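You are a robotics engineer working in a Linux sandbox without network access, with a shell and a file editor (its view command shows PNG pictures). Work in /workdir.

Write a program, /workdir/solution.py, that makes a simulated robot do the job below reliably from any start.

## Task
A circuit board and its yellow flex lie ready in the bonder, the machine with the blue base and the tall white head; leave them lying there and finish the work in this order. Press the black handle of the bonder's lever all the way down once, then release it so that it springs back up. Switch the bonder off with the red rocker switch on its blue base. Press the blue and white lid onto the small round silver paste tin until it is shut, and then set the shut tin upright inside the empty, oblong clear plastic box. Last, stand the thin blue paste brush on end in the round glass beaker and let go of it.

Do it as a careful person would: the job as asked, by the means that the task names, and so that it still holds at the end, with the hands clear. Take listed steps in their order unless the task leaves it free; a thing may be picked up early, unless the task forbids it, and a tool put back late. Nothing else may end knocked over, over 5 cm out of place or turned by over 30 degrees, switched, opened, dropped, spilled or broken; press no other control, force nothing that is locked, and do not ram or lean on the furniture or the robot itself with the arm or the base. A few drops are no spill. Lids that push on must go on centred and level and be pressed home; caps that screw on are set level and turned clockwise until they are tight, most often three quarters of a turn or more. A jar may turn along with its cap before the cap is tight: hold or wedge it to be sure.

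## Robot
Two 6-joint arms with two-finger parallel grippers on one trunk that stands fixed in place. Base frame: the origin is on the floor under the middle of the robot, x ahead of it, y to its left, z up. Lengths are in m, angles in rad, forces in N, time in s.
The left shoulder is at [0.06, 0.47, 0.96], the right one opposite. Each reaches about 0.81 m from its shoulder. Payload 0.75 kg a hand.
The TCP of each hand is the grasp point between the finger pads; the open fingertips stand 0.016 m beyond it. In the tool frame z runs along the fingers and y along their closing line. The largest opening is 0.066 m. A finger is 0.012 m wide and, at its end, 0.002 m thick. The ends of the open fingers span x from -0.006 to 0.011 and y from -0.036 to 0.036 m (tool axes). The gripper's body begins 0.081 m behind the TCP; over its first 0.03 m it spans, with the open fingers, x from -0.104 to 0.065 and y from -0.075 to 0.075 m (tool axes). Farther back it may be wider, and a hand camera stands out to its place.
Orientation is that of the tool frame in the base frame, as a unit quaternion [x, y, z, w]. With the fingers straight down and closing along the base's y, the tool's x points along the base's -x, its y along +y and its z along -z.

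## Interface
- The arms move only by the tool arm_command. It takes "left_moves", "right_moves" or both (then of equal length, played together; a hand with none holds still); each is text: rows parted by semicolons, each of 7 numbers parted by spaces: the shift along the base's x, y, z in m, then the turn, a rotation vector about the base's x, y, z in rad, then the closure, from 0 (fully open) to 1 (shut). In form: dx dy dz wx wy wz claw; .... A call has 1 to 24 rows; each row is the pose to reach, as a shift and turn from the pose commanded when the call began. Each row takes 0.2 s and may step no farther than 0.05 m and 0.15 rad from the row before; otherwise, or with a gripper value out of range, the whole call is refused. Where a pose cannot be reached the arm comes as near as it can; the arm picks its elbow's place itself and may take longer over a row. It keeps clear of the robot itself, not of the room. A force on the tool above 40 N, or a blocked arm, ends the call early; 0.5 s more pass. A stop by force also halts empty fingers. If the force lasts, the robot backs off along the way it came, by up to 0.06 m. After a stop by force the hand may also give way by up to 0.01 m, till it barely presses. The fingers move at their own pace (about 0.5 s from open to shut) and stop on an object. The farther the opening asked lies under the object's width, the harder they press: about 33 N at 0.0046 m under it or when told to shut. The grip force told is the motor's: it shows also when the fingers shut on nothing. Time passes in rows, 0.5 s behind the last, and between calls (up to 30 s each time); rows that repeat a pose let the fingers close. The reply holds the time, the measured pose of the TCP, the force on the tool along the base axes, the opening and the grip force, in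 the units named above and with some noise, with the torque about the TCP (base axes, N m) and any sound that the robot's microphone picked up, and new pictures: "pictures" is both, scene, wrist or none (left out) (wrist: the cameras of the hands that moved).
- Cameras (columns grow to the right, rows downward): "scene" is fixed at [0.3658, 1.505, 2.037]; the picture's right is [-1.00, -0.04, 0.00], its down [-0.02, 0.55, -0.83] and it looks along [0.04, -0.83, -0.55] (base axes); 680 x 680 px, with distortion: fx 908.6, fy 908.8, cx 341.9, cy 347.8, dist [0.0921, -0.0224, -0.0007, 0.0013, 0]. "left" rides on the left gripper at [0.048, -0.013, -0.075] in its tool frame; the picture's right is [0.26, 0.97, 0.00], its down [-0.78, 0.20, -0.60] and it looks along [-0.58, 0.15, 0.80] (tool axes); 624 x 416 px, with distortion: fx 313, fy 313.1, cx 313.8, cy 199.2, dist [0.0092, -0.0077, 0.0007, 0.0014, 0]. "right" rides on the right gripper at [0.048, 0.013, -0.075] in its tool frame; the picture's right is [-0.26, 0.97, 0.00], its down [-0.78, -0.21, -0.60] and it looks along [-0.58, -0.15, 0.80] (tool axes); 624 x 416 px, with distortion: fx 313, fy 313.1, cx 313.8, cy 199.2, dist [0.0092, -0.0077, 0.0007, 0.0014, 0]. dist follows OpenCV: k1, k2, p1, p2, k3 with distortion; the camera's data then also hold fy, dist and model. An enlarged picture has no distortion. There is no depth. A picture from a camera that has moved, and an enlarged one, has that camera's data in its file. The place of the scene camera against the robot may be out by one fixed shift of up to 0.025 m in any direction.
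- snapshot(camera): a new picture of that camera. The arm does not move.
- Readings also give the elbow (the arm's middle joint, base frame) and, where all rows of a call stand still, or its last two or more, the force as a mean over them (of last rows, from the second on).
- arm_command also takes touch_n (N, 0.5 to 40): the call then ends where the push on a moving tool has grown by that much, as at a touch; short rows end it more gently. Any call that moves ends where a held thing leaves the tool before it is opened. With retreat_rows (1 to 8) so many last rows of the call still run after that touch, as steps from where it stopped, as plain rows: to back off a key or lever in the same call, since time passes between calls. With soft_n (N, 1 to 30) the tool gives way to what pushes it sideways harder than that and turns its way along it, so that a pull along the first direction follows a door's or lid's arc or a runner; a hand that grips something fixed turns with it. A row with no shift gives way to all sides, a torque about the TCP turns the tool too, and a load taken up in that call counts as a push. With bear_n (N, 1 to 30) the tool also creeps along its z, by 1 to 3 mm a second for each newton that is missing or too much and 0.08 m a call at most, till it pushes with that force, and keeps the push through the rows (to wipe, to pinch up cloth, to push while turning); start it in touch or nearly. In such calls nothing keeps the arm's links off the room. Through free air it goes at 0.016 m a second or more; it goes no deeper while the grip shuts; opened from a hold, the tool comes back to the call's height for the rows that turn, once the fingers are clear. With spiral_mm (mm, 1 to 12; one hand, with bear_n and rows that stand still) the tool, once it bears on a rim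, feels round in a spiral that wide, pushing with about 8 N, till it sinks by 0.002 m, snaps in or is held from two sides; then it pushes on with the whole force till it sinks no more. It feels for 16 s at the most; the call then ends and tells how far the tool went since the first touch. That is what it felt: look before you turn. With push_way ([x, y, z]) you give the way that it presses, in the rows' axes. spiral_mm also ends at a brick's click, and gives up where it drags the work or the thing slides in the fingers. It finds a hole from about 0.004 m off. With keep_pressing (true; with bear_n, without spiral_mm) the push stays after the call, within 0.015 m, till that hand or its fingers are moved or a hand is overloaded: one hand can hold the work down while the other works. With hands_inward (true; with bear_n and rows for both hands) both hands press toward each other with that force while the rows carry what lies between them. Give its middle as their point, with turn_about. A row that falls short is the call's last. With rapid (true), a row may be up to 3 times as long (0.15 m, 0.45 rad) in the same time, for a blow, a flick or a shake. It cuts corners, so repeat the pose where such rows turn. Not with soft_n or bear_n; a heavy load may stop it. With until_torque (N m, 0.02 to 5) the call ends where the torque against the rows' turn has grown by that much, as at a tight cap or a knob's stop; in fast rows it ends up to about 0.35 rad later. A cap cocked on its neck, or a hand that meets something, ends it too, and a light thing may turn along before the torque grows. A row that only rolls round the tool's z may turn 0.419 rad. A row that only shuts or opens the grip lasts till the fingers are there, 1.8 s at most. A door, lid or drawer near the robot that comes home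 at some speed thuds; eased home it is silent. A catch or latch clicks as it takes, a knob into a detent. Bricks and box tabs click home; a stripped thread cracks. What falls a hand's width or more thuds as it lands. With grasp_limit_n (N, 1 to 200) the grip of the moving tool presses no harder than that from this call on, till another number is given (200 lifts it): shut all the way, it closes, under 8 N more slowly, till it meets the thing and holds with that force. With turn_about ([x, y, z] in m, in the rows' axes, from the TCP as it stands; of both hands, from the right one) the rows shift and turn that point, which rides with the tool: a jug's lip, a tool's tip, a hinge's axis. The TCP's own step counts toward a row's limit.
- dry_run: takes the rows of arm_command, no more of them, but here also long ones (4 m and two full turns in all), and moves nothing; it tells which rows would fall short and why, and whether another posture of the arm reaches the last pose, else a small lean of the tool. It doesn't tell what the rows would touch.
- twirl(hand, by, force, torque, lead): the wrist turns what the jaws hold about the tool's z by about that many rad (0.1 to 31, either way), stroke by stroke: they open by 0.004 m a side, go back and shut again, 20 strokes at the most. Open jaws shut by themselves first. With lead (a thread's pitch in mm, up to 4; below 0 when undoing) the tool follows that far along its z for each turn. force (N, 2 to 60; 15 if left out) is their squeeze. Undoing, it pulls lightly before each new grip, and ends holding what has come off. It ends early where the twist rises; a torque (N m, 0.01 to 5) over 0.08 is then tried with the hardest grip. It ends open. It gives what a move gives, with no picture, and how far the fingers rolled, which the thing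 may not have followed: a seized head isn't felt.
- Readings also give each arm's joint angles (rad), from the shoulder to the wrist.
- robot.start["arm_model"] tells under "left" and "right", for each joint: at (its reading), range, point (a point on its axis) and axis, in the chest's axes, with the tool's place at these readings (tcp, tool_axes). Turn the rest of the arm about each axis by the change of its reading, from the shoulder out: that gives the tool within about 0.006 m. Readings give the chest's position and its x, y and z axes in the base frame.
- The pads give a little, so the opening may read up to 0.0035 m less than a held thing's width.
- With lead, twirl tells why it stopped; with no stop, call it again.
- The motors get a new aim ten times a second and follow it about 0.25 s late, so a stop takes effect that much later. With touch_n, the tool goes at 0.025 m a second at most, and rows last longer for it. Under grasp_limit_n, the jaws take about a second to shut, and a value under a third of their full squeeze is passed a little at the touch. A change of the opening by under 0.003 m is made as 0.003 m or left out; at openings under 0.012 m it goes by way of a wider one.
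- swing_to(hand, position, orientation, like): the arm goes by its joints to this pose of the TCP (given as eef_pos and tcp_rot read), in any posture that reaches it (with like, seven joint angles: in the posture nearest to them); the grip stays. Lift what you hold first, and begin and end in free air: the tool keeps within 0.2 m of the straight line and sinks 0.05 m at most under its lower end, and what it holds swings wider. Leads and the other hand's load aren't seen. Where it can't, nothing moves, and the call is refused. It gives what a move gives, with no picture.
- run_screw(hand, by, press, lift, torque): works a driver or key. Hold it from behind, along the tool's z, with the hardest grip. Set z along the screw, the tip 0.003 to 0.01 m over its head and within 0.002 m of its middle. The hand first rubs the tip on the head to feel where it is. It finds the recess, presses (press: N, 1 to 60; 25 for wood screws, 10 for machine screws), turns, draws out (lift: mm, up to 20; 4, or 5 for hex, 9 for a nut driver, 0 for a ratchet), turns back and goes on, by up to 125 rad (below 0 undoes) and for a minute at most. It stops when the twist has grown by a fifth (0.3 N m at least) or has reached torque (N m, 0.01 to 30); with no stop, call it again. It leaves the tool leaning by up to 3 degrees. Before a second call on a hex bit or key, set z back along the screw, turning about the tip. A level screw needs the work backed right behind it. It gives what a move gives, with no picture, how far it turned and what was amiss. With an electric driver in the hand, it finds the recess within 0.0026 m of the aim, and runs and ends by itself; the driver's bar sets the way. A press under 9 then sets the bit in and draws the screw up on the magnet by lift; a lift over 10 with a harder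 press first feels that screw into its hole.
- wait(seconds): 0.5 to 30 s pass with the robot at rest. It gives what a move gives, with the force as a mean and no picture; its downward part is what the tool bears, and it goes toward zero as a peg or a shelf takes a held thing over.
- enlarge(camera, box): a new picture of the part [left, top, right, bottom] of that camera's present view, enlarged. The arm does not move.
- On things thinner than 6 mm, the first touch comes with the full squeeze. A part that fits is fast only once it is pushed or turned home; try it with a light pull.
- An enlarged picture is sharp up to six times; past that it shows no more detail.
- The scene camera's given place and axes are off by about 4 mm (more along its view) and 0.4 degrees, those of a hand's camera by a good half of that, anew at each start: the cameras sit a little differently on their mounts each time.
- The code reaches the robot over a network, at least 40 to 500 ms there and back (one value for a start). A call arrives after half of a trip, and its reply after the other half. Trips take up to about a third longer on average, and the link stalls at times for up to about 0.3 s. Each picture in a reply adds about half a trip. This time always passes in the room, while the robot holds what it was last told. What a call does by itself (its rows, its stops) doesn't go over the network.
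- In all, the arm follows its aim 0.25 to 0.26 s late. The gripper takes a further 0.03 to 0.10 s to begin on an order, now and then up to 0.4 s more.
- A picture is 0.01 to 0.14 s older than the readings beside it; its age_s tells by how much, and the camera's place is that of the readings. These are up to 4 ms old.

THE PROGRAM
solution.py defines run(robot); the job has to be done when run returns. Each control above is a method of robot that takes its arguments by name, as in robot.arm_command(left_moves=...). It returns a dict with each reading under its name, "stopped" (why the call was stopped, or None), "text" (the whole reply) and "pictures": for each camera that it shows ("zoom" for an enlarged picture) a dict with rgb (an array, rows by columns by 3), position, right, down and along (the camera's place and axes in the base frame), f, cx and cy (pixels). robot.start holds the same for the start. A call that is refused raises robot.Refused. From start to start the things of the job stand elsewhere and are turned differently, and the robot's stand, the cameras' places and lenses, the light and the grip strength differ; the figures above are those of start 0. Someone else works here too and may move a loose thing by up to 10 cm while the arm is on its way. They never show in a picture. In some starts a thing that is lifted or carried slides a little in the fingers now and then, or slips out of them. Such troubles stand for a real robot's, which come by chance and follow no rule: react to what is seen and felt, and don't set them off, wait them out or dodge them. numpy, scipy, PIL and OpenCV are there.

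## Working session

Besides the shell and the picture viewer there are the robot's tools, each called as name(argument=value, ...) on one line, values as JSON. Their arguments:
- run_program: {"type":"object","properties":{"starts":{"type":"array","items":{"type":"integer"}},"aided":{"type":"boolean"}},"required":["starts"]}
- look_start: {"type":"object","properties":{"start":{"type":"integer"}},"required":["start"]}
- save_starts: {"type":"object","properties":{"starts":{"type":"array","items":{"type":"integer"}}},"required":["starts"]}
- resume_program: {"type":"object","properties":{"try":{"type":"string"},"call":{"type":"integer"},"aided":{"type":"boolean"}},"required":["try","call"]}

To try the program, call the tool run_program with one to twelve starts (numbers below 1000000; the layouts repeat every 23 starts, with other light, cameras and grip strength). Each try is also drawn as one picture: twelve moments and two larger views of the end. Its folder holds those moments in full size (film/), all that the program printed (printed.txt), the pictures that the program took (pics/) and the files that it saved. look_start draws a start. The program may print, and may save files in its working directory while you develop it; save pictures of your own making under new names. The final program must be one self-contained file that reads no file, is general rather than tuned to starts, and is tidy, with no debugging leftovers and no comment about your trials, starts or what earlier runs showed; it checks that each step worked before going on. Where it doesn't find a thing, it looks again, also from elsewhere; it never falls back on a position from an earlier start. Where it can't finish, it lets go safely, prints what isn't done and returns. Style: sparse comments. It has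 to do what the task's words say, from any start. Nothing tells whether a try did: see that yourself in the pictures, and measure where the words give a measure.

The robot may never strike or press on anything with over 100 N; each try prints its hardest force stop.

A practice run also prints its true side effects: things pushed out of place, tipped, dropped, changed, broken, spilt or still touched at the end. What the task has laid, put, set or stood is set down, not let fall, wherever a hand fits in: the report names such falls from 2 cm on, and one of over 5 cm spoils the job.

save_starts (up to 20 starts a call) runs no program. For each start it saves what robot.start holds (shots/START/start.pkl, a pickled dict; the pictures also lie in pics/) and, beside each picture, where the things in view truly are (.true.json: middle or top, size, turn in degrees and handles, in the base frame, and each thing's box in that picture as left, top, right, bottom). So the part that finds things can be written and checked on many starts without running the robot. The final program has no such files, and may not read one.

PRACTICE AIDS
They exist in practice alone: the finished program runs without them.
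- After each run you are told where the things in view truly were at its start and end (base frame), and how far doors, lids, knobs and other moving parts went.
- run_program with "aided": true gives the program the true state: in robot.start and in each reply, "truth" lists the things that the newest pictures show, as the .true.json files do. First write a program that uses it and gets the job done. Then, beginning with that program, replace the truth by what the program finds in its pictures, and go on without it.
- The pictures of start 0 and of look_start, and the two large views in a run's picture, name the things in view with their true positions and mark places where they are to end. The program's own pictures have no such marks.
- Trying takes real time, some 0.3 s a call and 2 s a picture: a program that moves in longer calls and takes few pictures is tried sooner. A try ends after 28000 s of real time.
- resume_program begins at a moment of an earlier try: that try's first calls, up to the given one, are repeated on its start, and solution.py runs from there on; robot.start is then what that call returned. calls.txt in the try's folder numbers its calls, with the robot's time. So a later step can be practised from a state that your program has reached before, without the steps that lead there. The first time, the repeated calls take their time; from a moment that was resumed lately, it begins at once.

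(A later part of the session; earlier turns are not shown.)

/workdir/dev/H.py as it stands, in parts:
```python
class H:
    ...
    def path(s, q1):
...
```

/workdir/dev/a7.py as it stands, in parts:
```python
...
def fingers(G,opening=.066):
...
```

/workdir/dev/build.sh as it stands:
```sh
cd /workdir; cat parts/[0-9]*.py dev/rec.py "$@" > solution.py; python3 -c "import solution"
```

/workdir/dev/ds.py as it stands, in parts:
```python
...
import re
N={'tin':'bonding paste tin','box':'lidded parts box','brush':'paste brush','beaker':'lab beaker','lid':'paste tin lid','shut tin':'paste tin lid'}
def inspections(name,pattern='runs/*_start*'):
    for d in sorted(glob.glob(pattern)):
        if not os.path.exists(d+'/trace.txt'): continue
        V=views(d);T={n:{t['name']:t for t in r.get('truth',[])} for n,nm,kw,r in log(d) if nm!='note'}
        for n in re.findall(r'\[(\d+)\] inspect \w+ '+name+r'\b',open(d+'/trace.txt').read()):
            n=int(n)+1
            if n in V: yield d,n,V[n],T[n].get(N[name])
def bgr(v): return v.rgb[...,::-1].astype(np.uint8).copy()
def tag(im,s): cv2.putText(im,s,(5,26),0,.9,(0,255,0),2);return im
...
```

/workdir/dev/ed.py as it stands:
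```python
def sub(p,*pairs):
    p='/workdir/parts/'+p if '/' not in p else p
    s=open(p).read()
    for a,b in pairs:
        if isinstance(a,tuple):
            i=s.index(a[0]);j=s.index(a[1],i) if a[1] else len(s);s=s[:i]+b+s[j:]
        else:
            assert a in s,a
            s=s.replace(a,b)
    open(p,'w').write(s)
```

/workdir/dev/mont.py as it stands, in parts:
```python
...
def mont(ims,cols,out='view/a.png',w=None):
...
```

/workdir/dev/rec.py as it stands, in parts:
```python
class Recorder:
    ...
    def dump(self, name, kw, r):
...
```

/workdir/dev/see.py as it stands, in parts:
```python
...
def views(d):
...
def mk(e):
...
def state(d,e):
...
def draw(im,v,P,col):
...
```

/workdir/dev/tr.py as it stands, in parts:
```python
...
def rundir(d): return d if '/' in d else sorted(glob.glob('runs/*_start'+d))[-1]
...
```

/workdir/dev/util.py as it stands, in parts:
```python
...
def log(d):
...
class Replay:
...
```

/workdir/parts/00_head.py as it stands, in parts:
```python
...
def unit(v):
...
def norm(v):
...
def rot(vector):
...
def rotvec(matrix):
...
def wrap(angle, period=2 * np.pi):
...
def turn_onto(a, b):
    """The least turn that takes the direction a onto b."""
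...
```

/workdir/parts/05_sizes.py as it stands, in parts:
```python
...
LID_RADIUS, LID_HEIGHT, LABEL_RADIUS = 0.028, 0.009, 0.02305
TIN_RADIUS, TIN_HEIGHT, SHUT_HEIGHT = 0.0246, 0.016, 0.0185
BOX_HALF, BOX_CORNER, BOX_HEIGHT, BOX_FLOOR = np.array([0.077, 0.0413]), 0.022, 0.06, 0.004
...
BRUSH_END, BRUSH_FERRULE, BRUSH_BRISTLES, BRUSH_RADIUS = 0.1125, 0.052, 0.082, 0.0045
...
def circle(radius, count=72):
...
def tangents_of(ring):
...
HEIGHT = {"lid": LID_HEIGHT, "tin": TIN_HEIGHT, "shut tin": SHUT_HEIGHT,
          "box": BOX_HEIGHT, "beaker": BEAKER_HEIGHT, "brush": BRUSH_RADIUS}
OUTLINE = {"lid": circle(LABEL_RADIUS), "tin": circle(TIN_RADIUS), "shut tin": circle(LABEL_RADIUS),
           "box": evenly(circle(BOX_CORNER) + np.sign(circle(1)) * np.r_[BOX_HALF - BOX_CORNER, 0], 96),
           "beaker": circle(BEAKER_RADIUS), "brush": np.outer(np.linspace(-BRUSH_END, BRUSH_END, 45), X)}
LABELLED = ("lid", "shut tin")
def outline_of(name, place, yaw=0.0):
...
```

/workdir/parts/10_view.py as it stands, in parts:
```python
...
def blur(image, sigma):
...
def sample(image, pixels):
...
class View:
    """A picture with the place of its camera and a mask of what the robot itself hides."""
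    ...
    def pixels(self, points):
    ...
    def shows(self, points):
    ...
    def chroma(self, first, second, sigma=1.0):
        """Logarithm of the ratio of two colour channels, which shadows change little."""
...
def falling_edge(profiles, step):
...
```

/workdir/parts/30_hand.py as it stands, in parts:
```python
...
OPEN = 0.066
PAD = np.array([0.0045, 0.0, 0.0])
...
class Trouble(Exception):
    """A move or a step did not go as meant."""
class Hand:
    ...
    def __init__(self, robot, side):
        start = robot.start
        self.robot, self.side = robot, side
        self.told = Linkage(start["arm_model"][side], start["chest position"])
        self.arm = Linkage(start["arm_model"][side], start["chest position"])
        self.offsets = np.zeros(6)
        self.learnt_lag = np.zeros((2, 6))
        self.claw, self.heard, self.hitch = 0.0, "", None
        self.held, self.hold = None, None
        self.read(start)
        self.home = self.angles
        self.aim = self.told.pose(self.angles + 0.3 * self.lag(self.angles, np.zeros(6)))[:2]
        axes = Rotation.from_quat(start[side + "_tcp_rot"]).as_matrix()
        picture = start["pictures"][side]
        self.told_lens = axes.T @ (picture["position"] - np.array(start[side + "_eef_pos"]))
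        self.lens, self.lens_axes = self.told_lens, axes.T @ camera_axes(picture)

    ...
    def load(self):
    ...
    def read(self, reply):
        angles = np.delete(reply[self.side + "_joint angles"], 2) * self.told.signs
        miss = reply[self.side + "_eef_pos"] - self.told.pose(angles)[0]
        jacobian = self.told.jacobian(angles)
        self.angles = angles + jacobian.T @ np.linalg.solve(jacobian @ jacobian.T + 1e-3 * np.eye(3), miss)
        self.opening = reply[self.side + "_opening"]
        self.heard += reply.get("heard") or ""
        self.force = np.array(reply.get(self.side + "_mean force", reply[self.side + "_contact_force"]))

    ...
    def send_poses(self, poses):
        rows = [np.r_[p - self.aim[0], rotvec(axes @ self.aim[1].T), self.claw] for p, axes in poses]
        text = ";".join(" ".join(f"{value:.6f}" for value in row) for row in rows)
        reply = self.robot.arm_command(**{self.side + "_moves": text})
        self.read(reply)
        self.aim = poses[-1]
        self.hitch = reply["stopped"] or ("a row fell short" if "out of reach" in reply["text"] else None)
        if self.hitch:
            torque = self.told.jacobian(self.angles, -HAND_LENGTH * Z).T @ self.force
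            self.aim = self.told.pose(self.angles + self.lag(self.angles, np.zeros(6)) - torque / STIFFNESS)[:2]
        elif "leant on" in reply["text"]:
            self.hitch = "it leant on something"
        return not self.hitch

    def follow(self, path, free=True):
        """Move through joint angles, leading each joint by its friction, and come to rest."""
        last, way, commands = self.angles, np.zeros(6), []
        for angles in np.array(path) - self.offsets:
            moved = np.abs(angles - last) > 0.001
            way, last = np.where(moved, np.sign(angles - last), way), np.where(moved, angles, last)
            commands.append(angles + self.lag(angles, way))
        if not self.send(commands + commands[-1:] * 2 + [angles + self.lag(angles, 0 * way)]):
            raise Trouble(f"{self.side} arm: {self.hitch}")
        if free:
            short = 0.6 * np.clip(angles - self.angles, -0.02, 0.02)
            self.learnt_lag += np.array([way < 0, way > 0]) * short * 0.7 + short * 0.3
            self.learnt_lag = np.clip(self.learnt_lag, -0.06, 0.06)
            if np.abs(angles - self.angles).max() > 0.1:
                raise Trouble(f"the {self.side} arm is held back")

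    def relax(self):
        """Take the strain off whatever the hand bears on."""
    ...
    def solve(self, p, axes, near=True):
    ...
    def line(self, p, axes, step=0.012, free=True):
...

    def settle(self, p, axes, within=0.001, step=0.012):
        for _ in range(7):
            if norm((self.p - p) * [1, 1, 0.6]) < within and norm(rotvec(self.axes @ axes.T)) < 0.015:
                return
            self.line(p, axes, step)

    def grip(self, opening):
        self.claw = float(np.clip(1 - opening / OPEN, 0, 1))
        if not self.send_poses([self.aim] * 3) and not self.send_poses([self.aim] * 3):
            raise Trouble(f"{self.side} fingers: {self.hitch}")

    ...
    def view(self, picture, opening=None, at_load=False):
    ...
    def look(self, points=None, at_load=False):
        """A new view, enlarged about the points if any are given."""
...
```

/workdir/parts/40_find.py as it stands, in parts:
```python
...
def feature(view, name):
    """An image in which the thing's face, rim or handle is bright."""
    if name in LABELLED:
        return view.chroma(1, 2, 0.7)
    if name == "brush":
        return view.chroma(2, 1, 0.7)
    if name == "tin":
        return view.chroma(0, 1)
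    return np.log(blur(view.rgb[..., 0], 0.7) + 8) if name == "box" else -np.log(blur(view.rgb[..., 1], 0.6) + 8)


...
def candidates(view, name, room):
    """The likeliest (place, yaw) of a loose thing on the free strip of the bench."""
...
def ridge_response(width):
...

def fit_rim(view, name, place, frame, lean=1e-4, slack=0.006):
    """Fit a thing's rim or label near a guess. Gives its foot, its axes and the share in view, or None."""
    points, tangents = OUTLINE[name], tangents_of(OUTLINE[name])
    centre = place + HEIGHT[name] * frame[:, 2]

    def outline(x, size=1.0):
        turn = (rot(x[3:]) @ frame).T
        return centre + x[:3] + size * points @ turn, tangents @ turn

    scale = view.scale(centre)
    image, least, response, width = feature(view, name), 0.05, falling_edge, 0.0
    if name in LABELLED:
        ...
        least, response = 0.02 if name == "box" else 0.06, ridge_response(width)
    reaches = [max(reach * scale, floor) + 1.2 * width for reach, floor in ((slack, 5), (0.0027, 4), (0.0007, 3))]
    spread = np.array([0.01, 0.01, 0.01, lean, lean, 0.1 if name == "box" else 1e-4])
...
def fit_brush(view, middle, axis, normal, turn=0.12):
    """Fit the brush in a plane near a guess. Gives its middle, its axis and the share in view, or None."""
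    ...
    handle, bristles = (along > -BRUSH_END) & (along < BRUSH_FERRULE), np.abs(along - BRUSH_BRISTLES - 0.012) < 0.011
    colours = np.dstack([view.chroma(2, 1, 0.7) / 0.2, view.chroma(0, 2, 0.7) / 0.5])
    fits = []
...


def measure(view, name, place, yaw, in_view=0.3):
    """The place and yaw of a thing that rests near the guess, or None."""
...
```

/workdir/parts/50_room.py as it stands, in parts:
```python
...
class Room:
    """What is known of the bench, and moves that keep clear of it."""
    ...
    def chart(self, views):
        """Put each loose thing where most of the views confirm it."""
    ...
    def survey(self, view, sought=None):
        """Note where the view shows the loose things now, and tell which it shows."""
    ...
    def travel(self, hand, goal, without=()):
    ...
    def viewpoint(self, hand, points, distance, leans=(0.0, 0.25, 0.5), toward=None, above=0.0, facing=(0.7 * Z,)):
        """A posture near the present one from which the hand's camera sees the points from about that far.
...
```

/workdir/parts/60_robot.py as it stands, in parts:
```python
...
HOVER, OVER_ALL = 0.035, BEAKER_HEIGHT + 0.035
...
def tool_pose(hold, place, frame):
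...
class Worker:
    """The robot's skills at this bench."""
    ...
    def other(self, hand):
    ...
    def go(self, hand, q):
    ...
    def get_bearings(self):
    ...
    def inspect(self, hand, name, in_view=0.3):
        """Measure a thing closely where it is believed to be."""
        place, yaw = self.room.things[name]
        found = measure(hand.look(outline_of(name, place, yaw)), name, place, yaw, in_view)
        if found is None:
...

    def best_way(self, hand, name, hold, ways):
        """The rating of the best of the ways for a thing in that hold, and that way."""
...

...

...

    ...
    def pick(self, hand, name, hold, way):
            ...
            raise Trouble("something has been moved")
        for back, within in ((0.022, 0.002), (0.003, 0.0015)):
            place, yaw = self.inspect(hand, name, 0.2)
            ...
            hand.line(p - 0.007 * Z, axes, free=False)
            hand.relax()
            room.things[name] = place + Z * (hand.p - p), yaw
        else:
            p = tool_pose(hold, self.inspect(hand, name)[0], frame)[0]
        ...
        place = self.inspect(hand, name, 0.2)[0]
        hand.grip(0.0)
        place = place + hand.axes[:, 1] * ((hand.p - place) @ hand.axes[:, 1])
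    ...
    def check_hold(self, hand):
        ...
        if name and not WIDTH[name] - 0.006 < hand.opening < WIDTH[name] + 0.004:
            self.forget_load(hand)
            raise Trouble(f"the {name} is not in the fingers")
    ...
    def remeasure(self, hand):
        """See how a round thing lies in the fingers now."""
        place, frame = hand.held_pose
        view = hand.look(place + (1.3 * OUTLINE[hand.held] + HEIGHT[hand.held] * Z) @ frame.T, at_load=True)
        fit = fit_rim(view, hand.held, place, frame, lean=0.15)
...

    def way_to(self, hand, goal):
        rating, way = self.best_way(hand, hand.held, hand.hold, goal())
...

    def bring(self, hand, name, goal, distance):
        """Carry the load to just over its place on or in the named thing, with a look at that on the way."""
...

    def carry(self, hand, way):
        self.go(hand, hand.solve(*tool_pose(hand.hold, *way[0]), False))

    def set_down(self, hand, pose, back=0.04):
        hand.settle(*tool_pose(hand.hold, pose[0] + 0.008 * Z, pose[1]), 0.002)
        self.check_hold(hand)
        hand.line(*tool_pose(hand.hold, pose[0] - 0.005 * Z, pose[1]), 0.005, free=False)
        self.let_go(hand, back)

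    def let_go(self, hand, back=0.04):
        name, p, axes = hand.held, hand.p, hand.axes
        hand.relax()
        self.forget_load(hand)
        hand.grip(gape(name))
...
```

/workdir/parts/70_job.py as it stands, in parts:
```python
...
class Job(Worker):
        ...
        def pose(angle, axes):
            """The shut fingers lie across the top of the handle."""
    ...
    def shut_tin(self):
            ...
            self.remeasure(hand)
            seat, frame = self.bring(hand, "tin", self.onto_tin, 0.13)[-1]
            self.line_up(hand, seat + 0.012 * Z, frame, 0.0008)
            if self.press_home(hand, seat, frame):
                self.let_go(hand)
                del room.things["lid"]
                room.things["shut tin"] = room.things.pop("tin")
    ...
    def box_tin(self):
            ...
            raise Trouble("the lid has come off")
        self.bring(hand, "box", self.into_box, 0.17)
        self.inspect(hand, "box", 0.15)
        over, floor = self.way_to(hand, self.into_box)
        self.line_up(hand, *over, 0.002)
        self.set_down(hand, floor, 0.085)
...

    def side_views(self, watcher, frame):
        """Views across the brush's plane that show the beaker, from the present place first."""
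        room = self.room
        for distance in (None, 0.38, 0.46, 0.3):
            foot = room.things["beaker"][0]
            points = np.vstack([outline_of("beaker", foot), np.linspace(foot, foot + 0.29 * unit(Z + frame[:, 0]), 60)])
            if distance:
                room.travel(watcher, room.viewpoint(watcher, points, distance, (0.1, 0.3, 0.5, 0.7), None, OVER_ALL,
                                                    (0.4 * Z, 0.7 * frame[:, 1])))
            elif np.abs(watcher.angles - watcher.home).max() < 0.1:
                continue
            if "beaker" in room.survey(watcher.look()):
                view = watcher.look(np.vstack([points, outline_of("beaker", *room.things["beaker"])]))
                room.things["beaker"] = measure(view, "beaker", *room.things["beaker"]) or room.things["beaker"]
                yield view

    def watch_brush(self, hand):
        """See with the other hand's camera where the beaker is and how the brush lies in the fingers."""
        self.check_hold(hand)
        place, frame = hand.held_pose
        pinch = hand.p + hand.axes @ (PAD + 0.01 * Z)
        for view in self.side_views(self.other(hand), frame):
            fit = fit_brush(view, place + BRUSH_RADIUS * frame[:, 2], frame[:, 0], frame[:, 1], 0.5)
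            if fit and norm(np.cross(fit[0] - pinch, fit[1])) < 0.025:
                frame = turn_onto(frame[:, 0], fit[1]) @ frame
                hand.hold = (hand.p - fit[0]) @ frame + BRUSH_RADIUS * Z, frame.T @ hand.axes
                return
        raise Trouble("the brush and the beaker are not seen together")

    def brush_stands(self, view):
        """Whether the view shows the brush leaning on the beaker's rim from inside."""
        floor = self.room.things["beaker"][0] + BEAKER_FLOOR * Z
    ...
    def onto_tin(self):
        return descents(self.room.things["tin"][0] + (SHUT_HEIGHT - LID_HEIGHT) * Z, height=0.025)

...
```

View /workdir/view/a.png

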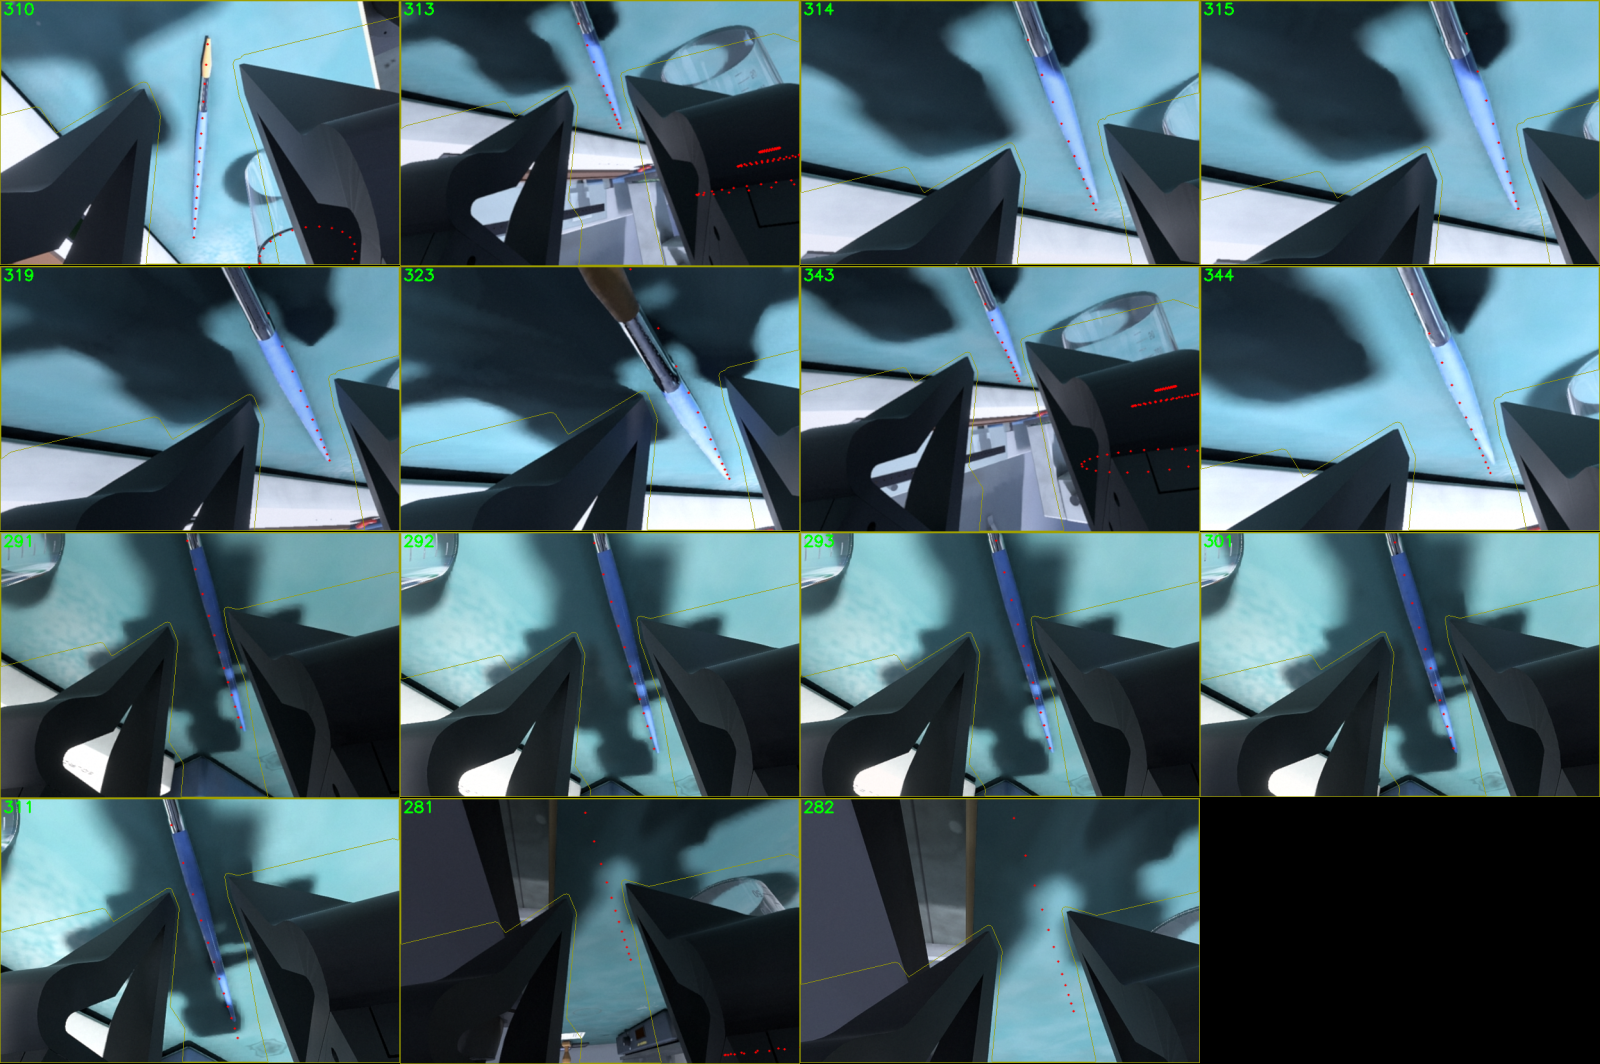

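```bash
cd /workdir && cat > dev/press.py <<'E'
from ds import *
for d in sorted(glob.glob(sys.argv[1])):
    if not os.path.exists(d+'/trace.txt'): continue
    L=[e for e in log(d) if e[1]!='note']
    for n,side in re.findall(r'\[(\d+)\] press_home (\w+)',open(d+'/trace.txt').read()):
        n=int(n);T=lambda k:{t['name']:t for t in L[k][3].get('truth',[])}
        def rel(k):
            t=T(k)
            return (np.subtract(t['paste tin lid']['centre'],t['bonding paste tin']['centre'])*1000,t['paste tin lid'].get('tilt')) if 'paste tin lid' in t and 'bonding paste tin' in t else None
        out=[];k=n+1
        while k<len(L) and k<n+12 and (L[k][1]=='arm_command'):
            r=L[k][3];out.append('%.1f/%d%s'%((r[side+'_eef_pos'][2]-L[n+1][3][side+'_eef_pos'][2])*1000,r[side+'_contact_force'][2],'S' if r.get('heard') else ''));k+=1
        print(d[5:],n,side[0],rel(n),rel(n+1),*out,rel(k))
E
python3 dev/press.py 'runs/01*' | sed 's/array//g; s/  */ /g'; python3 - <<'E'
import sys; sys.path.insert(0,'dev')
from ds import *
v=mk(views('7')[344]);print(v.rgb[[140,200,250,290],[372,402,428,447]],v.rgb[[140,200,250,290],[330,360,390,410]])
v=mk(views('7')[310]);print(v.rgb[[140,200,250,290,330],[320,317,313,310,306]],v.rgb[[200,250,290,350],[340,340,340,340]])
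E
```

```text
010_start1 91 l (([-2., -2., 19.]), 0) (([-1., -1., 12.]), 1) 0.0/1 0.0/4 -0.8/10 -5.8/13S -5.9/22 -5.5/-4 (([0., 0., 7.]), 0)
010_start4 179 l (([-3., 0., 21.]), 0) (([-3., 0., 12.]), 0) 0.0/-2 0.0/1 -1.0/14 -3.2/15 -5.7/21 -6.5/29 -5.7/-2 (([-3., 0., 10.]), 10)
010_start4 205 l (([ 1., -1., 20.]), 0) (([ 0., -2., 12.]), 0) 0.0/-2 0.0/4 -2.2/11 -5.7/15S -5.9/21 -5.4/-3 (([0., 0., 7.]), 1)
010_start6 93 l (([ 0., -2., 21.]), 0) (([ 0., -2., 12.]), 0) 0.0/0 0.1/5 -0.1/12 -0.5/19 -1.5/23 -7.6/24S -6.6/-2 (([ 0., -1., 7.]), 2)
011_start0 135 l (([-3., -1., 19.]), 1) (([-1., 0., 12.]), 1) 0.0/6 -0.1/4 -0.5/15 -5.7/21S -5.6/20 -4.1/-1 (([0., 0., 7.]), 0)
011_start10 98 l (([-1., -2., 20.]), 1) (([ 1., -3., 15.]), 1) 0.0/8 -0.3/2 -0.7/14 -1.0/20 -1.2/26 -1.4/28 -0.8/5 (([ 1., -3., 13.]), 1)
011_start10 120 l (([ 0., -1., 20.]), 1) (([ 1., -1., 13.]), 1) 0.0/4 -0.3/0 -1.7/7 -5.0/13 -6.7/22S -6.7/27 -6.2/-5 (([0., 0., 7.]), 0)
011_start2 89 r (([-2., -1., 19.]), 1) (([-2., 0., 12.]), 1) 0.0/0 -0.1/7 -0.7/9 -2.5/12 -6.5/21S -6.8/28 -5.6/-3 (([0., 0., 7.]), 1)
011_start7 103 r (([-2., -2., 17.]), 0) (([-2., -2., 13.]), 1) 0.0/1 -0.6/4 -3.3/12 -3.7/21 -4.5/27 -15.3/32 -12.8/-3 (([-4., -4., 11.]), 12)
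011_start7 155 l (([-2., -1., 20.]), 1) (([-1., 0., 12.]), 2) 0.0/-3 -0.4/6 -4.6/7 -5.8/15S -5.9/23 -5.6/-3 (([0., 0., 7.]), 0)
[[168. 215. 255.]
 [179. 226. 255.]
 [194. 236. 255.]
 [212. 246. 255.]] [[133. 200. 225.]
 [150. 206. 231.]
 [150. 205. 233.]
 [145. 210. 240.]]
[[ 76.  92. 121.]
 [198. 235. 255.]
 [190. 231. 255.]
 [192. 233. 255.]
 [191. 232. 255.]] [[143. 208. 234.]
 [142. 209. 237.]
 [148. 213. 238.]
 [160. 217. 243.]]
```

```bash
cd /workdir && cat > /tmp/e4.py <<'E'
import sys; sys.path.insert(0,'dev')
from ed import sub
sub('05_sizes.py',('TIN_RADIUS, TIN_HEIGHT, SHUT_HEIGHT = 0.0246, 0.016, 0.0185','TIN_RADIUS, TIN_WALL, TIN_HEIGHT, SHUT_HEIGHT = 0.0249, 0.0013, 0.016, 0.0185'))
sub('40_find.py',
('''        return view.chroma(2, 1, 0.7)
''','''        red, _, blue = cv2.split(blur(view.rgb, 0.7))
        lost_in_glare = np.clip((blue - 247) / 5, 0, 1) * np.clip(np.minimum(red - 110, 250 - red) / 100, 0, 0.4)
        return view.chroma(2, 1, 0.7) + lost_in_glare
'''),
('view.chroma(2, 1, 0.7) / 0.2,','feature(view, "brush") / 0.2,'),
('''def fit_rim(''','''def wall_response(widths):
    """The outer of two edges that lie that many pixels apart, with grey inside and green outside."""
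    def response(profiles, step):
        def inward(values, pixels):
            places = np.arange(values.shape[1]) - np.reshape(pixels, (-1, 1)) / step
            return ndimage.map_coordinates(values, np.broadcast_arrays(np.arange(len(values))[:, None], places),
                                           order=1, mode="nearest")

        edges = np.minimum(norm(falling_edge(profiles, step)), 0.6) + 0.01
        grey = ndimage.gaussian_filter1d(profiles[..., 0] - profiles[..., 1], 1 / step, axis=1)
        fall = inward(grey, 1.4 * widths + 2) - inward(grey, -0.4 * widths - 2)
        return np.sqrt(edges * inward(edges, widths)) * np.clip(fall / 0.2, 0, 1)
    return response


def fit_rim('''),
(('    image, least, response, width = feature','    reaches = [max(reach'),
'''    image, width = feature(view, name), 0.0
    if name in LABELLED:
        red = blur(view.rgb[..., 0], 0.7)
        white = max(np.percentile(sample(red, view.pixels(outline(np.zeros(6), 0.7)[0])), 70), 20)
        image, least, response = np.dstack([red / white, image]), 0.06, white_to_blue
    elif name == "tin":
        outer, inner = (view.pixels(outline(np.zeros(6), size)[0]) for size in (1, 1 - TIN_WALL / TIN_RADIUS))
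        widths = np.abs(np.sum((outer - inner) * tangents_of(outer)[:, ::-1] * [1, -1], axis=1))
        image, least, response = np.log(blur(view.rgb, 0.7) + 6), 0.025, wall_response(widths)
        width = 1.3 * TIN_WALL * scale + 1
    else:
        width = (0.004 if name == "box" else 0.0018) * scale
        least, response = 0.02 if name == "box" else 0.06, ridge_response(width)
'''))
E
python3 /tmp/e4.py; cat > dev/t_tin.py <<'E'
from ds import *
import see
ims=[]
for d,n,e,t in inspections('tin',*sys.argv[1:2]):
    v=mk(e);im=bgr(v);f=measure(v,'tin',*e[1]['things']['tin'],.15)
    w=state(d,e);h=[h for h in w.hands if h.side==e[1]['view']][0]
    T={t['name']:t for k,nm,kw,r in log(d) if k==n and nm!='note' for t in r.get('truth',[])}
    s=''
    if f:
        draw(im,v,outline_of('tin',*f)[::2],(0,0,255));s=str(((f[0]-np.r_[t['centre'][:2],.85])*1000).round(1))
        r=np.arange(.0225,.0265,.00005);P=f[0]+TIN_HEIGHT*Z+circle(1,144)[:,None]*r[:,None]
        g=np.sqrt(norm(np.gradient(sample(np.log(blur(v.rgb,.7)+6),v.pixels(P)),axis=1))).mean(0)
        s+=' r %.2f %.2f'%(r[:35][g[:35].argmax()]*1000,r[35:][g[35:].argmax()]*1000)
    m=re.search(r'\[%d\] inspect \w+ tin.*\n\s*-> \(\[([^\]]*)'%(n-1),open(d+'/trace.txt').read())
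    old=(np.array(m[1].split(),float)-np.r_[t['centre'][:2],.85]*1000).round(1) if m else None
    print(d[5:],n,h.side[0],h.held,old,s,unit(e[1]['things']['tin'][0]-v.position))
    ims.append(tag(im,f'{d[5:]} {n}'))
mont(ims,4,w=400)
E
python3 dev/t_tin.py; python3 dev/errs.py 1 4 6 | grep "shut"
```

```text
010_start1 64 l None [ 2.3 -1.5  1.9] [ 3.  -2.7 -0.3] r 23.60 24.90 [ 0.28 -0.39 -0.88]
010_start1 85 l lid [ 2.  -2.1  0.5] [ 2.5 -0.9 -0.2] r 23.55 24.95 [ 0.36  0.69 -0.63]
010_start4 65 l None [1.7 1.1 2. ] [ 2.  -0.6  0.1] r 23.65 24.90 [ 0.09 -0.6  -0.79]
010_start4 94 l None [1.2 0.6 2.2] [ 2.1 -0.8  0.5] r 23.60 24.90 [ 0.35 -0.54 -0.76]
010_start4 117 r lid [13.3  0.9  6.9] [14.5  1.3  6.3] r 23.65 24.90 [ 0.81  0.25 -0.54]
010_start4 132 l None [0.9 1.5 2.6] [ 1.8 -0.2  0.2] r 23.60 24.90 [ 0.3  -0.51 -0.81]
010_start4 154 l lid [-2.1 -0.8  2.9] [-0.3 -0.2  0.9] r 23.60 24.95 [ 0.59  0.21 -0.78]
010_start4 192 l lid [ 0.9 -1.1  1.2] [ 2.3 -1.2 -0.8] r 23.55 25.00 [ 0.52 -0.03 -0.85]
010_start6 64 l None [ 3.5 -0.4  4.2] [ 3.6 -1.9  2.9] r 23.65 24.90 [ 0.04 -0.66 -0.75]
010_start6 83 l lid [ 3.4 -1.9  4.4] [ 3.3 -0.1  2.4] r 23.55 24.95 [-0.04  0.63 -0.78]
011_start0 89 l lid None [-7.2 -1.2 -4.8] r 23.65 24.90 [ 0.74 -0.02 -0.67]
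011_start0 118 l lid [-10.5  -0.9  -4.6] [-8.8 -0.7 -6.4] r 23.55 24.95 [ 0.63  0.1  -0.77]
011_start10 92 l lid [-9.2  2.1 -1.4] [-9.2  3.2 -3.3] r 23.65 24.90 [ 0.06  0.5  -0.86]
011_start10 111 l lid [-8.7  2.5 -1.5] [-8.8  3.7 -3.4] r 23.65 24.95 [ 0.04  0.53 -0.85]
011_start2 82 r lid [6.2 0.1 4.6] [7.7 1.  3.1] r 23.65 24.95 [ 0.59  0.39 -0.71]
011_start7 87 r lid [-3.6 -2.   0.2] [-1.9 -1.  -1.2] r 23.60 24.95 [ 0.61  0.41 -0.68]
011_start7 142 l lid [ 1.6 -0.3  3.5] [2.9 0.3 2.4] r 23.55 24.95 [ 0.63  0.33 -0.7 ]
1 left shut tin 7 [ 3.4 -1.4  0.3] [0.5 1.3 1.3]
4 left shut tin 13 [ 1.2 -0.2  0.6] [0.6 0.6 1.1]
6 left shut tin 18 [ 1.9 -1.7  1.3] [1.2 1.  1.2]
```

```bash
cd /workdir && cat > /tmp/e5.py <<'E'
import sys; sys.path.insert(0,'dev')
from ed import sub
sub('30_hand.py',
('''        if self.hitch:
            torque''','''        if self.hitch:
            self.learnt_lag = np.zeros((2, 6))
            torque'''),
(('            self.learnt_lag += np','            if np.abs(angles - self.angles)'),
'''            shares = 0.3 + 0.7 * np.array([way < 0, way > 0])
            self.learnt_lag = np.clip(self.learnt_lag + shares * short, -0.06, 0.06)
'''),
('''            if np.abs(angles - self.angles).max() > 0.1:
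''','''            if norm(self.told.pose(angles)[0] - self.told.pose(self.angles)[0]) > 0.04:
'''),
(('    def settle(','    def grip'),
'''    def settle(self, p, axes, within=0.001):
        learnt = self.learnt_lag
        for _ in range(7):
            if norm((self.p - p) * [1, 1, 0.5]) < within and norm(rotvec(self.axes @ axes.T)) < 0.015:
                return
            self.line(p, axes)
        if norm(self.p - p) > 0.003:
            self.learnt_lag = learnt
            self.relax()

    def touch_down(self, p, axes):
        """Sink over p in short steps until something bears the hand."""
        for _ in range(9):
            height = self.p[2]
            self.line(np.r_[p[:2], height - 0.006], axes, 0.004, free=False)
            if height - self.p[2] < 0.0015:
                break
        self.relax()

'''))
sub('60_robot.py',
(('        found = measure(hand.look(outline_of','    def best_way'),
'''        view = hand.look(outline_of(name, place, yaw))
        for nudge in np.vstack([0 * Z, np.eye(3), -np.eye(3)]) * 0.008:
            found = measure(view, name, place + nudge, yaw, in_view)
            if found:
                self.room.things[name] = found
                return found
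            if name == "brush":
                break
        raise Trouble(f"the {name} is not where it was")

'''),
(('        for back, within in ((0.022','        hand.grip(0.0)'),
'''        for height, within in ((0.025, 0.003), (0.016, 0.002) if name == "brush" else (0.004, 0.0015)):
            place, yaw = self.inspect(hand, name, 0.2)
            frame = rot(Z * yaw) if name == "brush" else frame
            p, axes = tool_pose(hold, place, frame)
            hand.settle(p + height * Z, axes, within)
        if name == "brush":
            hand.touch_down(p, axes)
            room.things[name] = place + Z * (hand.p - p), yaw
        else:
            p = tool_pose(hold, self.inspect(hand, name)[0], frame)[0]
            hand.line(p - 0.001 * Z, axes, free=False)
        place = self.inspect(hand, name, 0.2)[0]
'''),
(('        view = hand.look(place + (1.3','    def way_to'),
'''        view = hand.look(place + (1.4 * OUTLINE[hand.held] + HEIGHT[hand.held] * Z) @ frame.T, at_load=True)
        for tilt, shift in itertools.product((0, 0.25, -0.25, 0.5, -0.5), (0 * Z, Z, -Z, X, -X)):
            fit = fit_rim(view, hand.held, place + 0.007 * hand.axes @ shift, rot(tilt * hand.axes[:, 1]) @ frame, 0.15)
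            if fit and fit[2] > 0.5:
                hand.hold = (hand.p - fit[0]) @ fit[1], fit[1].T @ hand.axes
                return
        raise Trouble(f"the {hand.held} has shifted in the fingers")

'''),
(('    def bring(self','    def carry'),
'''    def look_past_load(self, hand, name, goal):
        """Look for a thing about its last place without setting the load down."""
        room, place = self.room, self.room.things[name][0]
        over = hand.solve(*tool_pose(hand.hold, *self.way_to(hand, goal)[0]), False)
        for side in (0, 0.08, -0.08):
            self.go(hand, room.viewpoint(hand, place + side * Y + circle(0.1), 0.22, toward=over))
            if name in room.survey(hand.look()):
                return
        del room.things[name]
        raise Trouble(f"the {name} is not where it was")

    def bring(self, hand, name, goal):
        """Carry the load to just over its place on or in the named thing, and see that that is there."""
        room = self.room
        for _ in range(4):
            way = self.way_to(hand, goal)
            if name == "tin":
                over = hand.solve(*tool_pose(hand.hold, *way[0]), False)
                rim = room.things[name][0] + TIN_HEIGHT * Z + circle(1.25 * TIN_RADIUS)
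                self.go(hand, room.viewpoint(hand, rim, 0.125, (), over, facing=(0.5 * Z,)))
            if name != "tin" or self.still_there(hand, name, 0.6):
                self.carry(hand, self.way_to(hand, goal))
                measured = room.things[name]
                if self.still_there(hand, name, 0.15):
                    if name == "tin" and norm(room.things[name][0] - measured[0]) < 0.005:
                        room.things[name] = measured
                    return self.way_to(hand, goal)
            if name not in room.survey(hand.look()):
                self.look_past_load(hand, name, goal)
        raise Trouble(f"the {name} does not keep its place")

    def still_there(self, hand, name, in_view):
        place = self.room.things[name][0]
        try:
            return norm(self.inspect(hand, name, in_view)[0] - place) < 0.025
        except Trouble:
            return False

'''),
(('    def set_down','    def let_go'),
'''    def set_down(self, hand, pose, back=0.04):
        p, axes = tool_pose(hand.hold, *pose)
        hand.settle(p + 0.014 * Z, axes, 0.002)
        self.check_hold(hand)
        hand.touch_down(p, axes)
        if hand.p[2] > p[2] + 0.025:
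            raise Trouble(f"something is in the way of the {hand.held}")
        self.let_go(hand, back)

'''),
('''        hand.relax()
        self.forget_load''','''        self.forget_load'''),
)
sub('70_job.py',
('self.bring(hand, "tin", self.onto_tin, 0.13)','self.bring(hand, "tin", self.onto_tin)'),
('''                self.let_go(hand)
''','''                hand.relax()
                self.let_go(hand)
'''),
('''        self.bring(hand, "box", self.into_box, 0.17)
        self.inspect(hand, "box", 0.15)
        over, floor = self.way_to(hand, self.into_box)
''','''        over, floor = self.bring(hand, "box", self.into_box)
'''),
('(SHUT_HEIGHT - LID_HEIGHT) * Z, height=0.025)','(SHUT_HEIGHT - LID_HEIGHT) * Z)'),
(('    def side_views','    def brush_stands'),
'''    def side_views(self, watcher, frame):
        """Views of the beaker and what is over it, across the brush's plane, from the present place first."""
        room = self.room
        for distance, slope in ((None, 0), (0.36, 0.5), (0.44, 0.7), (0.3, 0.3)):
            foot = room.things["beaker"][0]
            points = np.vstack([foot + circle(0.05, 20), outline_of("beaker", foot)[::2],
                                np.linspace(foot, foot + 0.29 * unit(Z + frame[:, 0]), 60)])
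            if distance:
                watcher.grip(OPEN)
                room.travel(watcher, room.viewpoint(watcher, points, distance, (0.1, 0.3, 0.5, 0.7, 0.9), None, OVER_ALL,
                                                    (slope * Z, 0.65 * frame[:, 1])))
            if distance or np.abs(watcher.angles - watcher.home).max() > 0.1:
                yield watcher.look(points)

    def watch_brush(self, hand):
        """See with the other hand's camera where the beaker is and how the brush lies in the fingers."""
        self.check_hold(hand)
        watcher, (place, frame) = self.other(hand), hand.held_pose
        pinch = hand.p + hand.axes @ (PAD + 0.01 * Z)
        for view in self.side_views(watcher, frame):
            fit = fit_brush(view, place + BRUSH_RADIUS * frame[:, 2], frame[:, 0], frame[:, 1], 0.5)
            there = self.still_there(watcher, "beaker", 0.5) or "beaker" in self.room.survey(watcher.look())
            if not there:
                print("DEV beaker not confirmed")
            if fit and norm(np.cross(fit[0] - pinch, fit[1])) < 0.025:
                frame = turn_onto(frame[:, 0], fit[1]) @ frame
                hand.hold = (hand.p - fit[0]) @ frame + BRUSH_RADIUS * Z, frame.T @ hand.axes
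                return
        raise Trouble("the brush and the beaker are not seen together")

'''))
E
python3 /tmp/e5.py; cat dev/b3.py; python3 dev/b3.py runs/010_start1 runs/011_start0 runs/011_start7 runs/011_start10 2>&1 | cut -c1-250
```

```text
from t_rim import *
for d in sys.argv[1:]:
    t=time.time();w=Worker(Replay(d));w.get_bearings();room=w.room
    print('switch',room.switch*1000,np.degrees(room.yaw),{k:(v[0]*1000).round().tolist() for k,v in room.things.items()},time.time()-t)
switch [624.93 442.48 903.91] 1.0 {'lid': [564.0, -43.0, 853.0], 'tin': [476.0, 137.0, 837.0], 'box': [475.0, 283.0, 845.0], 'brush': [433.0, -80.0, 849.0], 'beaker': [450.0, -283.0, 854.0]} 24.0998637676239
switch [571.6  441.07 901.08] -0.5 {'lid': [505.0, -40.0, 853.0], 'box': [474.0, 325.0, 838.0], 'brush': [427.0, -96.0, 846.0], 'beaker': [503.0, -312.0, 857.0]} 21.28479027748108
switch [577.43 488.77 907.81] 0.0 {'lid': [504.0, 6.0, 850.0], 'box': [411.0, 390.0, 855.0], 'beaker': [418.0, -184.0, 850.0]} 22.95657730102539
switch [471.24 540.37 902.94] -1.0 {'tin': [368.0, 165.0, 830.0], 'box': [290.0, 410.0, 851.0], 'beaker': [358.0, -63.0, 852.0]} 21.19806981086731
```

```bash
cd /workdir && cat > /tmp/e6.py <<'E'
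import sys; sys.path.insert(0,'dev')
from ed import sub
sub('40_find.py',('''    elif name == "tin":
        outer, inner''','''    elif name == "tin" and TIN_WALL * scale < 4:
        least, response = 0.05, falling_edge
    elif name == "tin":
        outer, inner'''))
E
python3 /tmp/e6.py; for s in 0 7 10; do grep -A1 "find_missing" runs/011_start$s/trace.txt | head -2; done
cat > dev/b8.py <<'E'
from ds import *
def tour(d):
    f='/tmp/tour_'+os.path.basename(d)+'.pkl'
    if not os.path.exists(f):
        w=Worker(Replay(d));keep=[];w.room.chart=keep.append;w.get_bearings()
        pickle.dump((w.room.switch,w.room.yaw,[vars(v) for v in keep[0]]),open(f,'wb'))
    room=Room(());room.switch,room.yaw,vs=pickle.load(open(f,'rb'));V=[]
    for s in vs: v=View.__new__(View);vars(v).update(s);V.append(v)
    T={}
    for n,nm,kw,r in log(d)[:45]: T.update({t['name']:t for t in r.get('truth',[])})
    return room,V,T
if __name__=='__main__':
  for d in sys.argv[1:]:
    room,V,T=tour(rundir(d));room.chart(V);print(d)
    for name in room.loose:
        if N[name] not in T: continue
        t=T[N[name]];p=np.r_[t['centre'][:2],room.height];y=np.radians(t['yaw']);s=''
        for v in V:
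            vis=v.shows(outline_of(name,p,y)).mean()
            if vis<.3: s+='  .';continue
            c=[k for k,g in enumerate(candidates(v,name,room)) if norm(g[0]-p)<.025]
            s+=' %d%s'%(min(vis*10,9),'M' if c and measure(v,name,*candidates(v,name,room)[c[0]],.7) else 'c' if c else '-')+('' if measure(v,name,p,y) else '!')
        print(f'{name:7s}',s,((room.things[name][0]-p)*1000).round() if name in room.things else None)
E
(python3 dev/b8.py 0 7 > /tmp/a.txt & python3 dev/b8.py 10 2 > /tmp/b.txt; wait; cat /tmp/a.txt /tmp/b.txt)
```

```text
  [65] find_missing
  [65] find lid
  [63] find_missing
  [63] find lid
  [63] find_missing
   [63] find lid
0
lid       .  .  .  .  .  .  . 5c 9M  .  .  .  .  .  .  .  . 9M [-5.  0.  7.]
tin       .  .  .  .  .  .  .  . 5c  .  .  .  .  .  .  . 9M 9M [-4. -1. -5.]
box       .  .  .  .  .  .  .  .  .  . 7M  . 9M  . 3c 7M 3c  . [ 0.  3. -8.]
brush     .  .  .  .  .  . 3c 9M 8M  .  .  .  .  .  .  .  . 4c [5. 1. 0.]
beaker    . 9M  . 9M  .  . 9M 3-!  .  .  .  .  .  .  .  .  .  . [-6. -4. 10.]
7
lid       .  .  .  .  .  .  .  . 9M  .  .  .  .  .  .  .  . 9M [-6. -4. -2.]
tin       .  .  .  .  .  .  .  . 5c!  .  .  .  .  .  .  . 6c 9M [ 5. -0. -3.]
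box       .  .  .  .  .  .  .  .  . 7M 9M 3c 9M 3- 8M 6M  .  . [-0.  0.  2.]
brush     .  .  .  .  .  .  .  .  .  . 5-  .  .  .  . 6c 6c 7c None
beaker    .  .  . 5c  .  . 5c! 9M 5c  .  .  .  .  .  .  .  .  . [-4. -2. -2.]
10
lid       .  .  .  .  .  .  .  . 6c  .  .  .  .  .  .  .  . 9M None
tin       .  .  .  .  .  .  .  . 6c 8M 5c  . 3-!  .  . 6M 9M 9M [-9.  2. -2.]
box       .  .  .  .  .  .  .  .  . 5c 8M 3-! 9M 4c 7M 4c 3-!  . [-6.  3.  3.]
brush     .  .  .  .  .  .  .  .  .  .  .  .  .  .  .  .  .  . None
beaker    .  .  .  .  .  .  . 4c 9M  .  .  .  .  .  .  .  .  . [-1. -2.  4.]
2
lid       .  .  .  .  .  .  .  . 9M  .  .  .  .  .  .  .  . 9M [ 6. -1.  7.]
tin       .  .  .  .  .  .  .  . 9M  .  .  .  .  .  .  .  . 7M [8. 0. 7.]
box       .  .  .  .  .  .  .  .  .  .  .  .  .  .  . 6c 8M 9M [-3. -2.  3.]
brush    3-! 5c  .  .  .  . 8M 9M 4c  .  .  .  .  .  .  .  . 5c [ 6. -0.  0.]
beaker    .  .  . 9M  .  . 9M 9M 6c  .  .  .  .  .  .  .  .  . [4. 0. 1.]
```

```bash
cd /workdir && cat > dev/t_brush.py <<'E'
from ds import *
last=None
for d,n,e,t in inspections('brush',*sys.argv[1:2]):
    if not t: continue
    v=mk(e);f=measure(v,'brush',*e[1]['things']['brush'],.2)
    if d!=last: print('\n'+d[5:],end=': ');last=d
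    print(f"{n}{e[1]['view'][0]}",'None' if not f else '%.0f,%.0f,%.0fd'%(*(((f[0]-t['centre'])*1000)@rot(Z*np.radians(t['yaw'])))[:2],np.degrees(wrap(f[1]-np.radians(t['yaw']),np.pi))),end=' | ')
E
python3 dev/t_brush.py; python3 - <<'E'
import sys; sys.path.insert(0,'dev')
from ds import *
e=views('7')[111];w=state('7',e);h=w.right;h.look=lambda *a,**k:mk(e);print();print(h.held_pose);t=time.time();w.remeasure(h);print(h.held_pose,time.time()-t)
E
sh dev/build.sh dev/trace.py
```

```text
010_start1: 149r 14,-6,-1d | 153r 10,-6,-1d | 154r 10,-7,-0d | 157r 12,-6,-0d | 160r 8,-6,-0d | 175r 9,-5,-2d | 178r 9,-4,-1d | 182r None | 188r 10,-1,0d | 193r 4,1,0d | 194r 4,1,0d | 197r 6,1,-1d | 200r 8,0,-1d | 216r -5,-5,-1d | 220r -1,-5,0d | 221r -1,-5,0d | 223r -1,-5,0d | 226r 3,-7,0d | 
010_start4: 295r 7,-14,-2d | 299r 13,-14,-1d | 300r 19,-14,-2d | 305r 19,-14,-2d | 308r 13,-15,-0d | 343r 14,-9,-1d | 348r 10,-5,-0d | 349r 10,-5,-0d | 351r 10,-5,-0d | 355r 18,-5,-0d | 392r -4,6,-1d | 396r -6,6,-1d | 397r -6,6,-1d | 399r -6,6,-1d | 402r -6,6,-1d | 427r -4,6,-0d | 431r -6,6,-1d | 432r -4,6,-1d | 435r -6,6,-0d | 440r -6,6,-1d | 479r -4,7,0d | 483r -8,7,-1d | 484r -8,7,-1d | 489r -8,7,-1d | 494r -6,7,-1d | 
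011_start0: 270r 5,2,1d | 274r 1,-0,0d | 275r 1,-0,0d | 278r -1,-0,0d | 283r 1,-0,1d | 313r 2,-1,-0d | 316r 2,-1,-0d | 320r 6,1,0d | 321r 6,1,0d | 323r 6,1,-0d | 327r 4,1,-0d | 354r 5,0,0d | 357r 5,0,0d | 361r -1,1,1d | 362r -1,1,1d | 364r -1,1,0d | 369r 5,1,1d | 396r 0,-2,-0d | 399r 2,-1,0d | 403r 6,1,0d | 404r 6,1,0d | 406r 6,-0,0d | 410r 2,-0,0d | 438r 4,1,0d | 441r 4,1,0d | 445r -2,2,0d | 446r -2,2,0d | 448r -0,2,0d | 453r 2,1,0d | 
011_start10: 72l -55,-6,-3d | 165l -6,-7,-1d | 168l -6,-7,-1d | 174r 2,4,-0d | 175r 2,3,-1d | 177r 2,3,-0d | 183r 2,2,-1d | 220r -0,4,-1d | 223r -2,3,-1d | 226r -2,4,-1d | 230r -3,4,-1d | 231r -3,4,-1d | 233r -3,4,-1d | 237r 1,4,0d | 274r -60,5,-2d | 277r -58,5,-2d | 282r None | 295r 11,1,1d | 298r 11,2,1d | 301r 11,2,1d | 306r -1,4,1d | 307r -1,3,1d | 309r -1,4,1d | 319r 3,3,1d | 
011_start2: 162r -2,5,-1d | 166r 10,1,-1d | 167r 10,1,-1d | 169r 10,1,-1d | 182r 8,6,-1d | 186r 12,1,-1d | 187r 12,1,-1d | 190r 12,1,-1d | 203r 8,6,-1d | 207r 12,1,-1d | 208r 12,1,-1d | 213r 12,1,-2d | 223r 4,3,-2d | 255l 18,4,2d | 258l 17,5,2d | 262r -1,5,-2d | 282r -2,9,-1d | 285r -2,9,-1d | 288r -4,8,-1d | 292r -4,5,-1d | 293r -4,4,-2d | 301r -4,5,-1d | 311r 18,1,-1d | 
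011_start7: 235l 31,-2,1d | 239l 1,-2,-0d | 241l 5,-2,-0d | 245l 1,1,1d | 256l 2,3,-0d | 262r 16,-0,-1d | 263r 10,-0,-0d | 265r 16,-0,-0d | 270r 16,-1,-1d | 304r 5,1,-0d | 307r 11,1,-0d | 310r 11,1,-0d | 314r 19,-1,-1d | 315r 21,-1,-1d | 319r 23,-1,-0d | 323r -1,-3,4d | 334r 6,1,-1d | 337r 8,2,-1d | 340r 4,3,-1d | 344r 16,-0,-0d | 353r 5,1,-0d | 356r 11,-0,-0d | 359r 5,3,-0d | 363r 21,-1,-1d | 372r 5,1,-0d | 375r 11,1,-0d | 378r 9,1,-0d | 382r 21,-1,-0d | 
(array([0.49, 0.08, 0.85]), array([[ 0.54, -0.84,  0.02],
       [ 0.84,  0.54,  0.02],
       [-0.02,  0.  ,  1.  ]]))Traceback (most recent call last):
  File "<stdin>", line 3, in <module>
  File "<string>", line 1286, in remeasure
see.Trouble: the lid has shifted in the fingers
```

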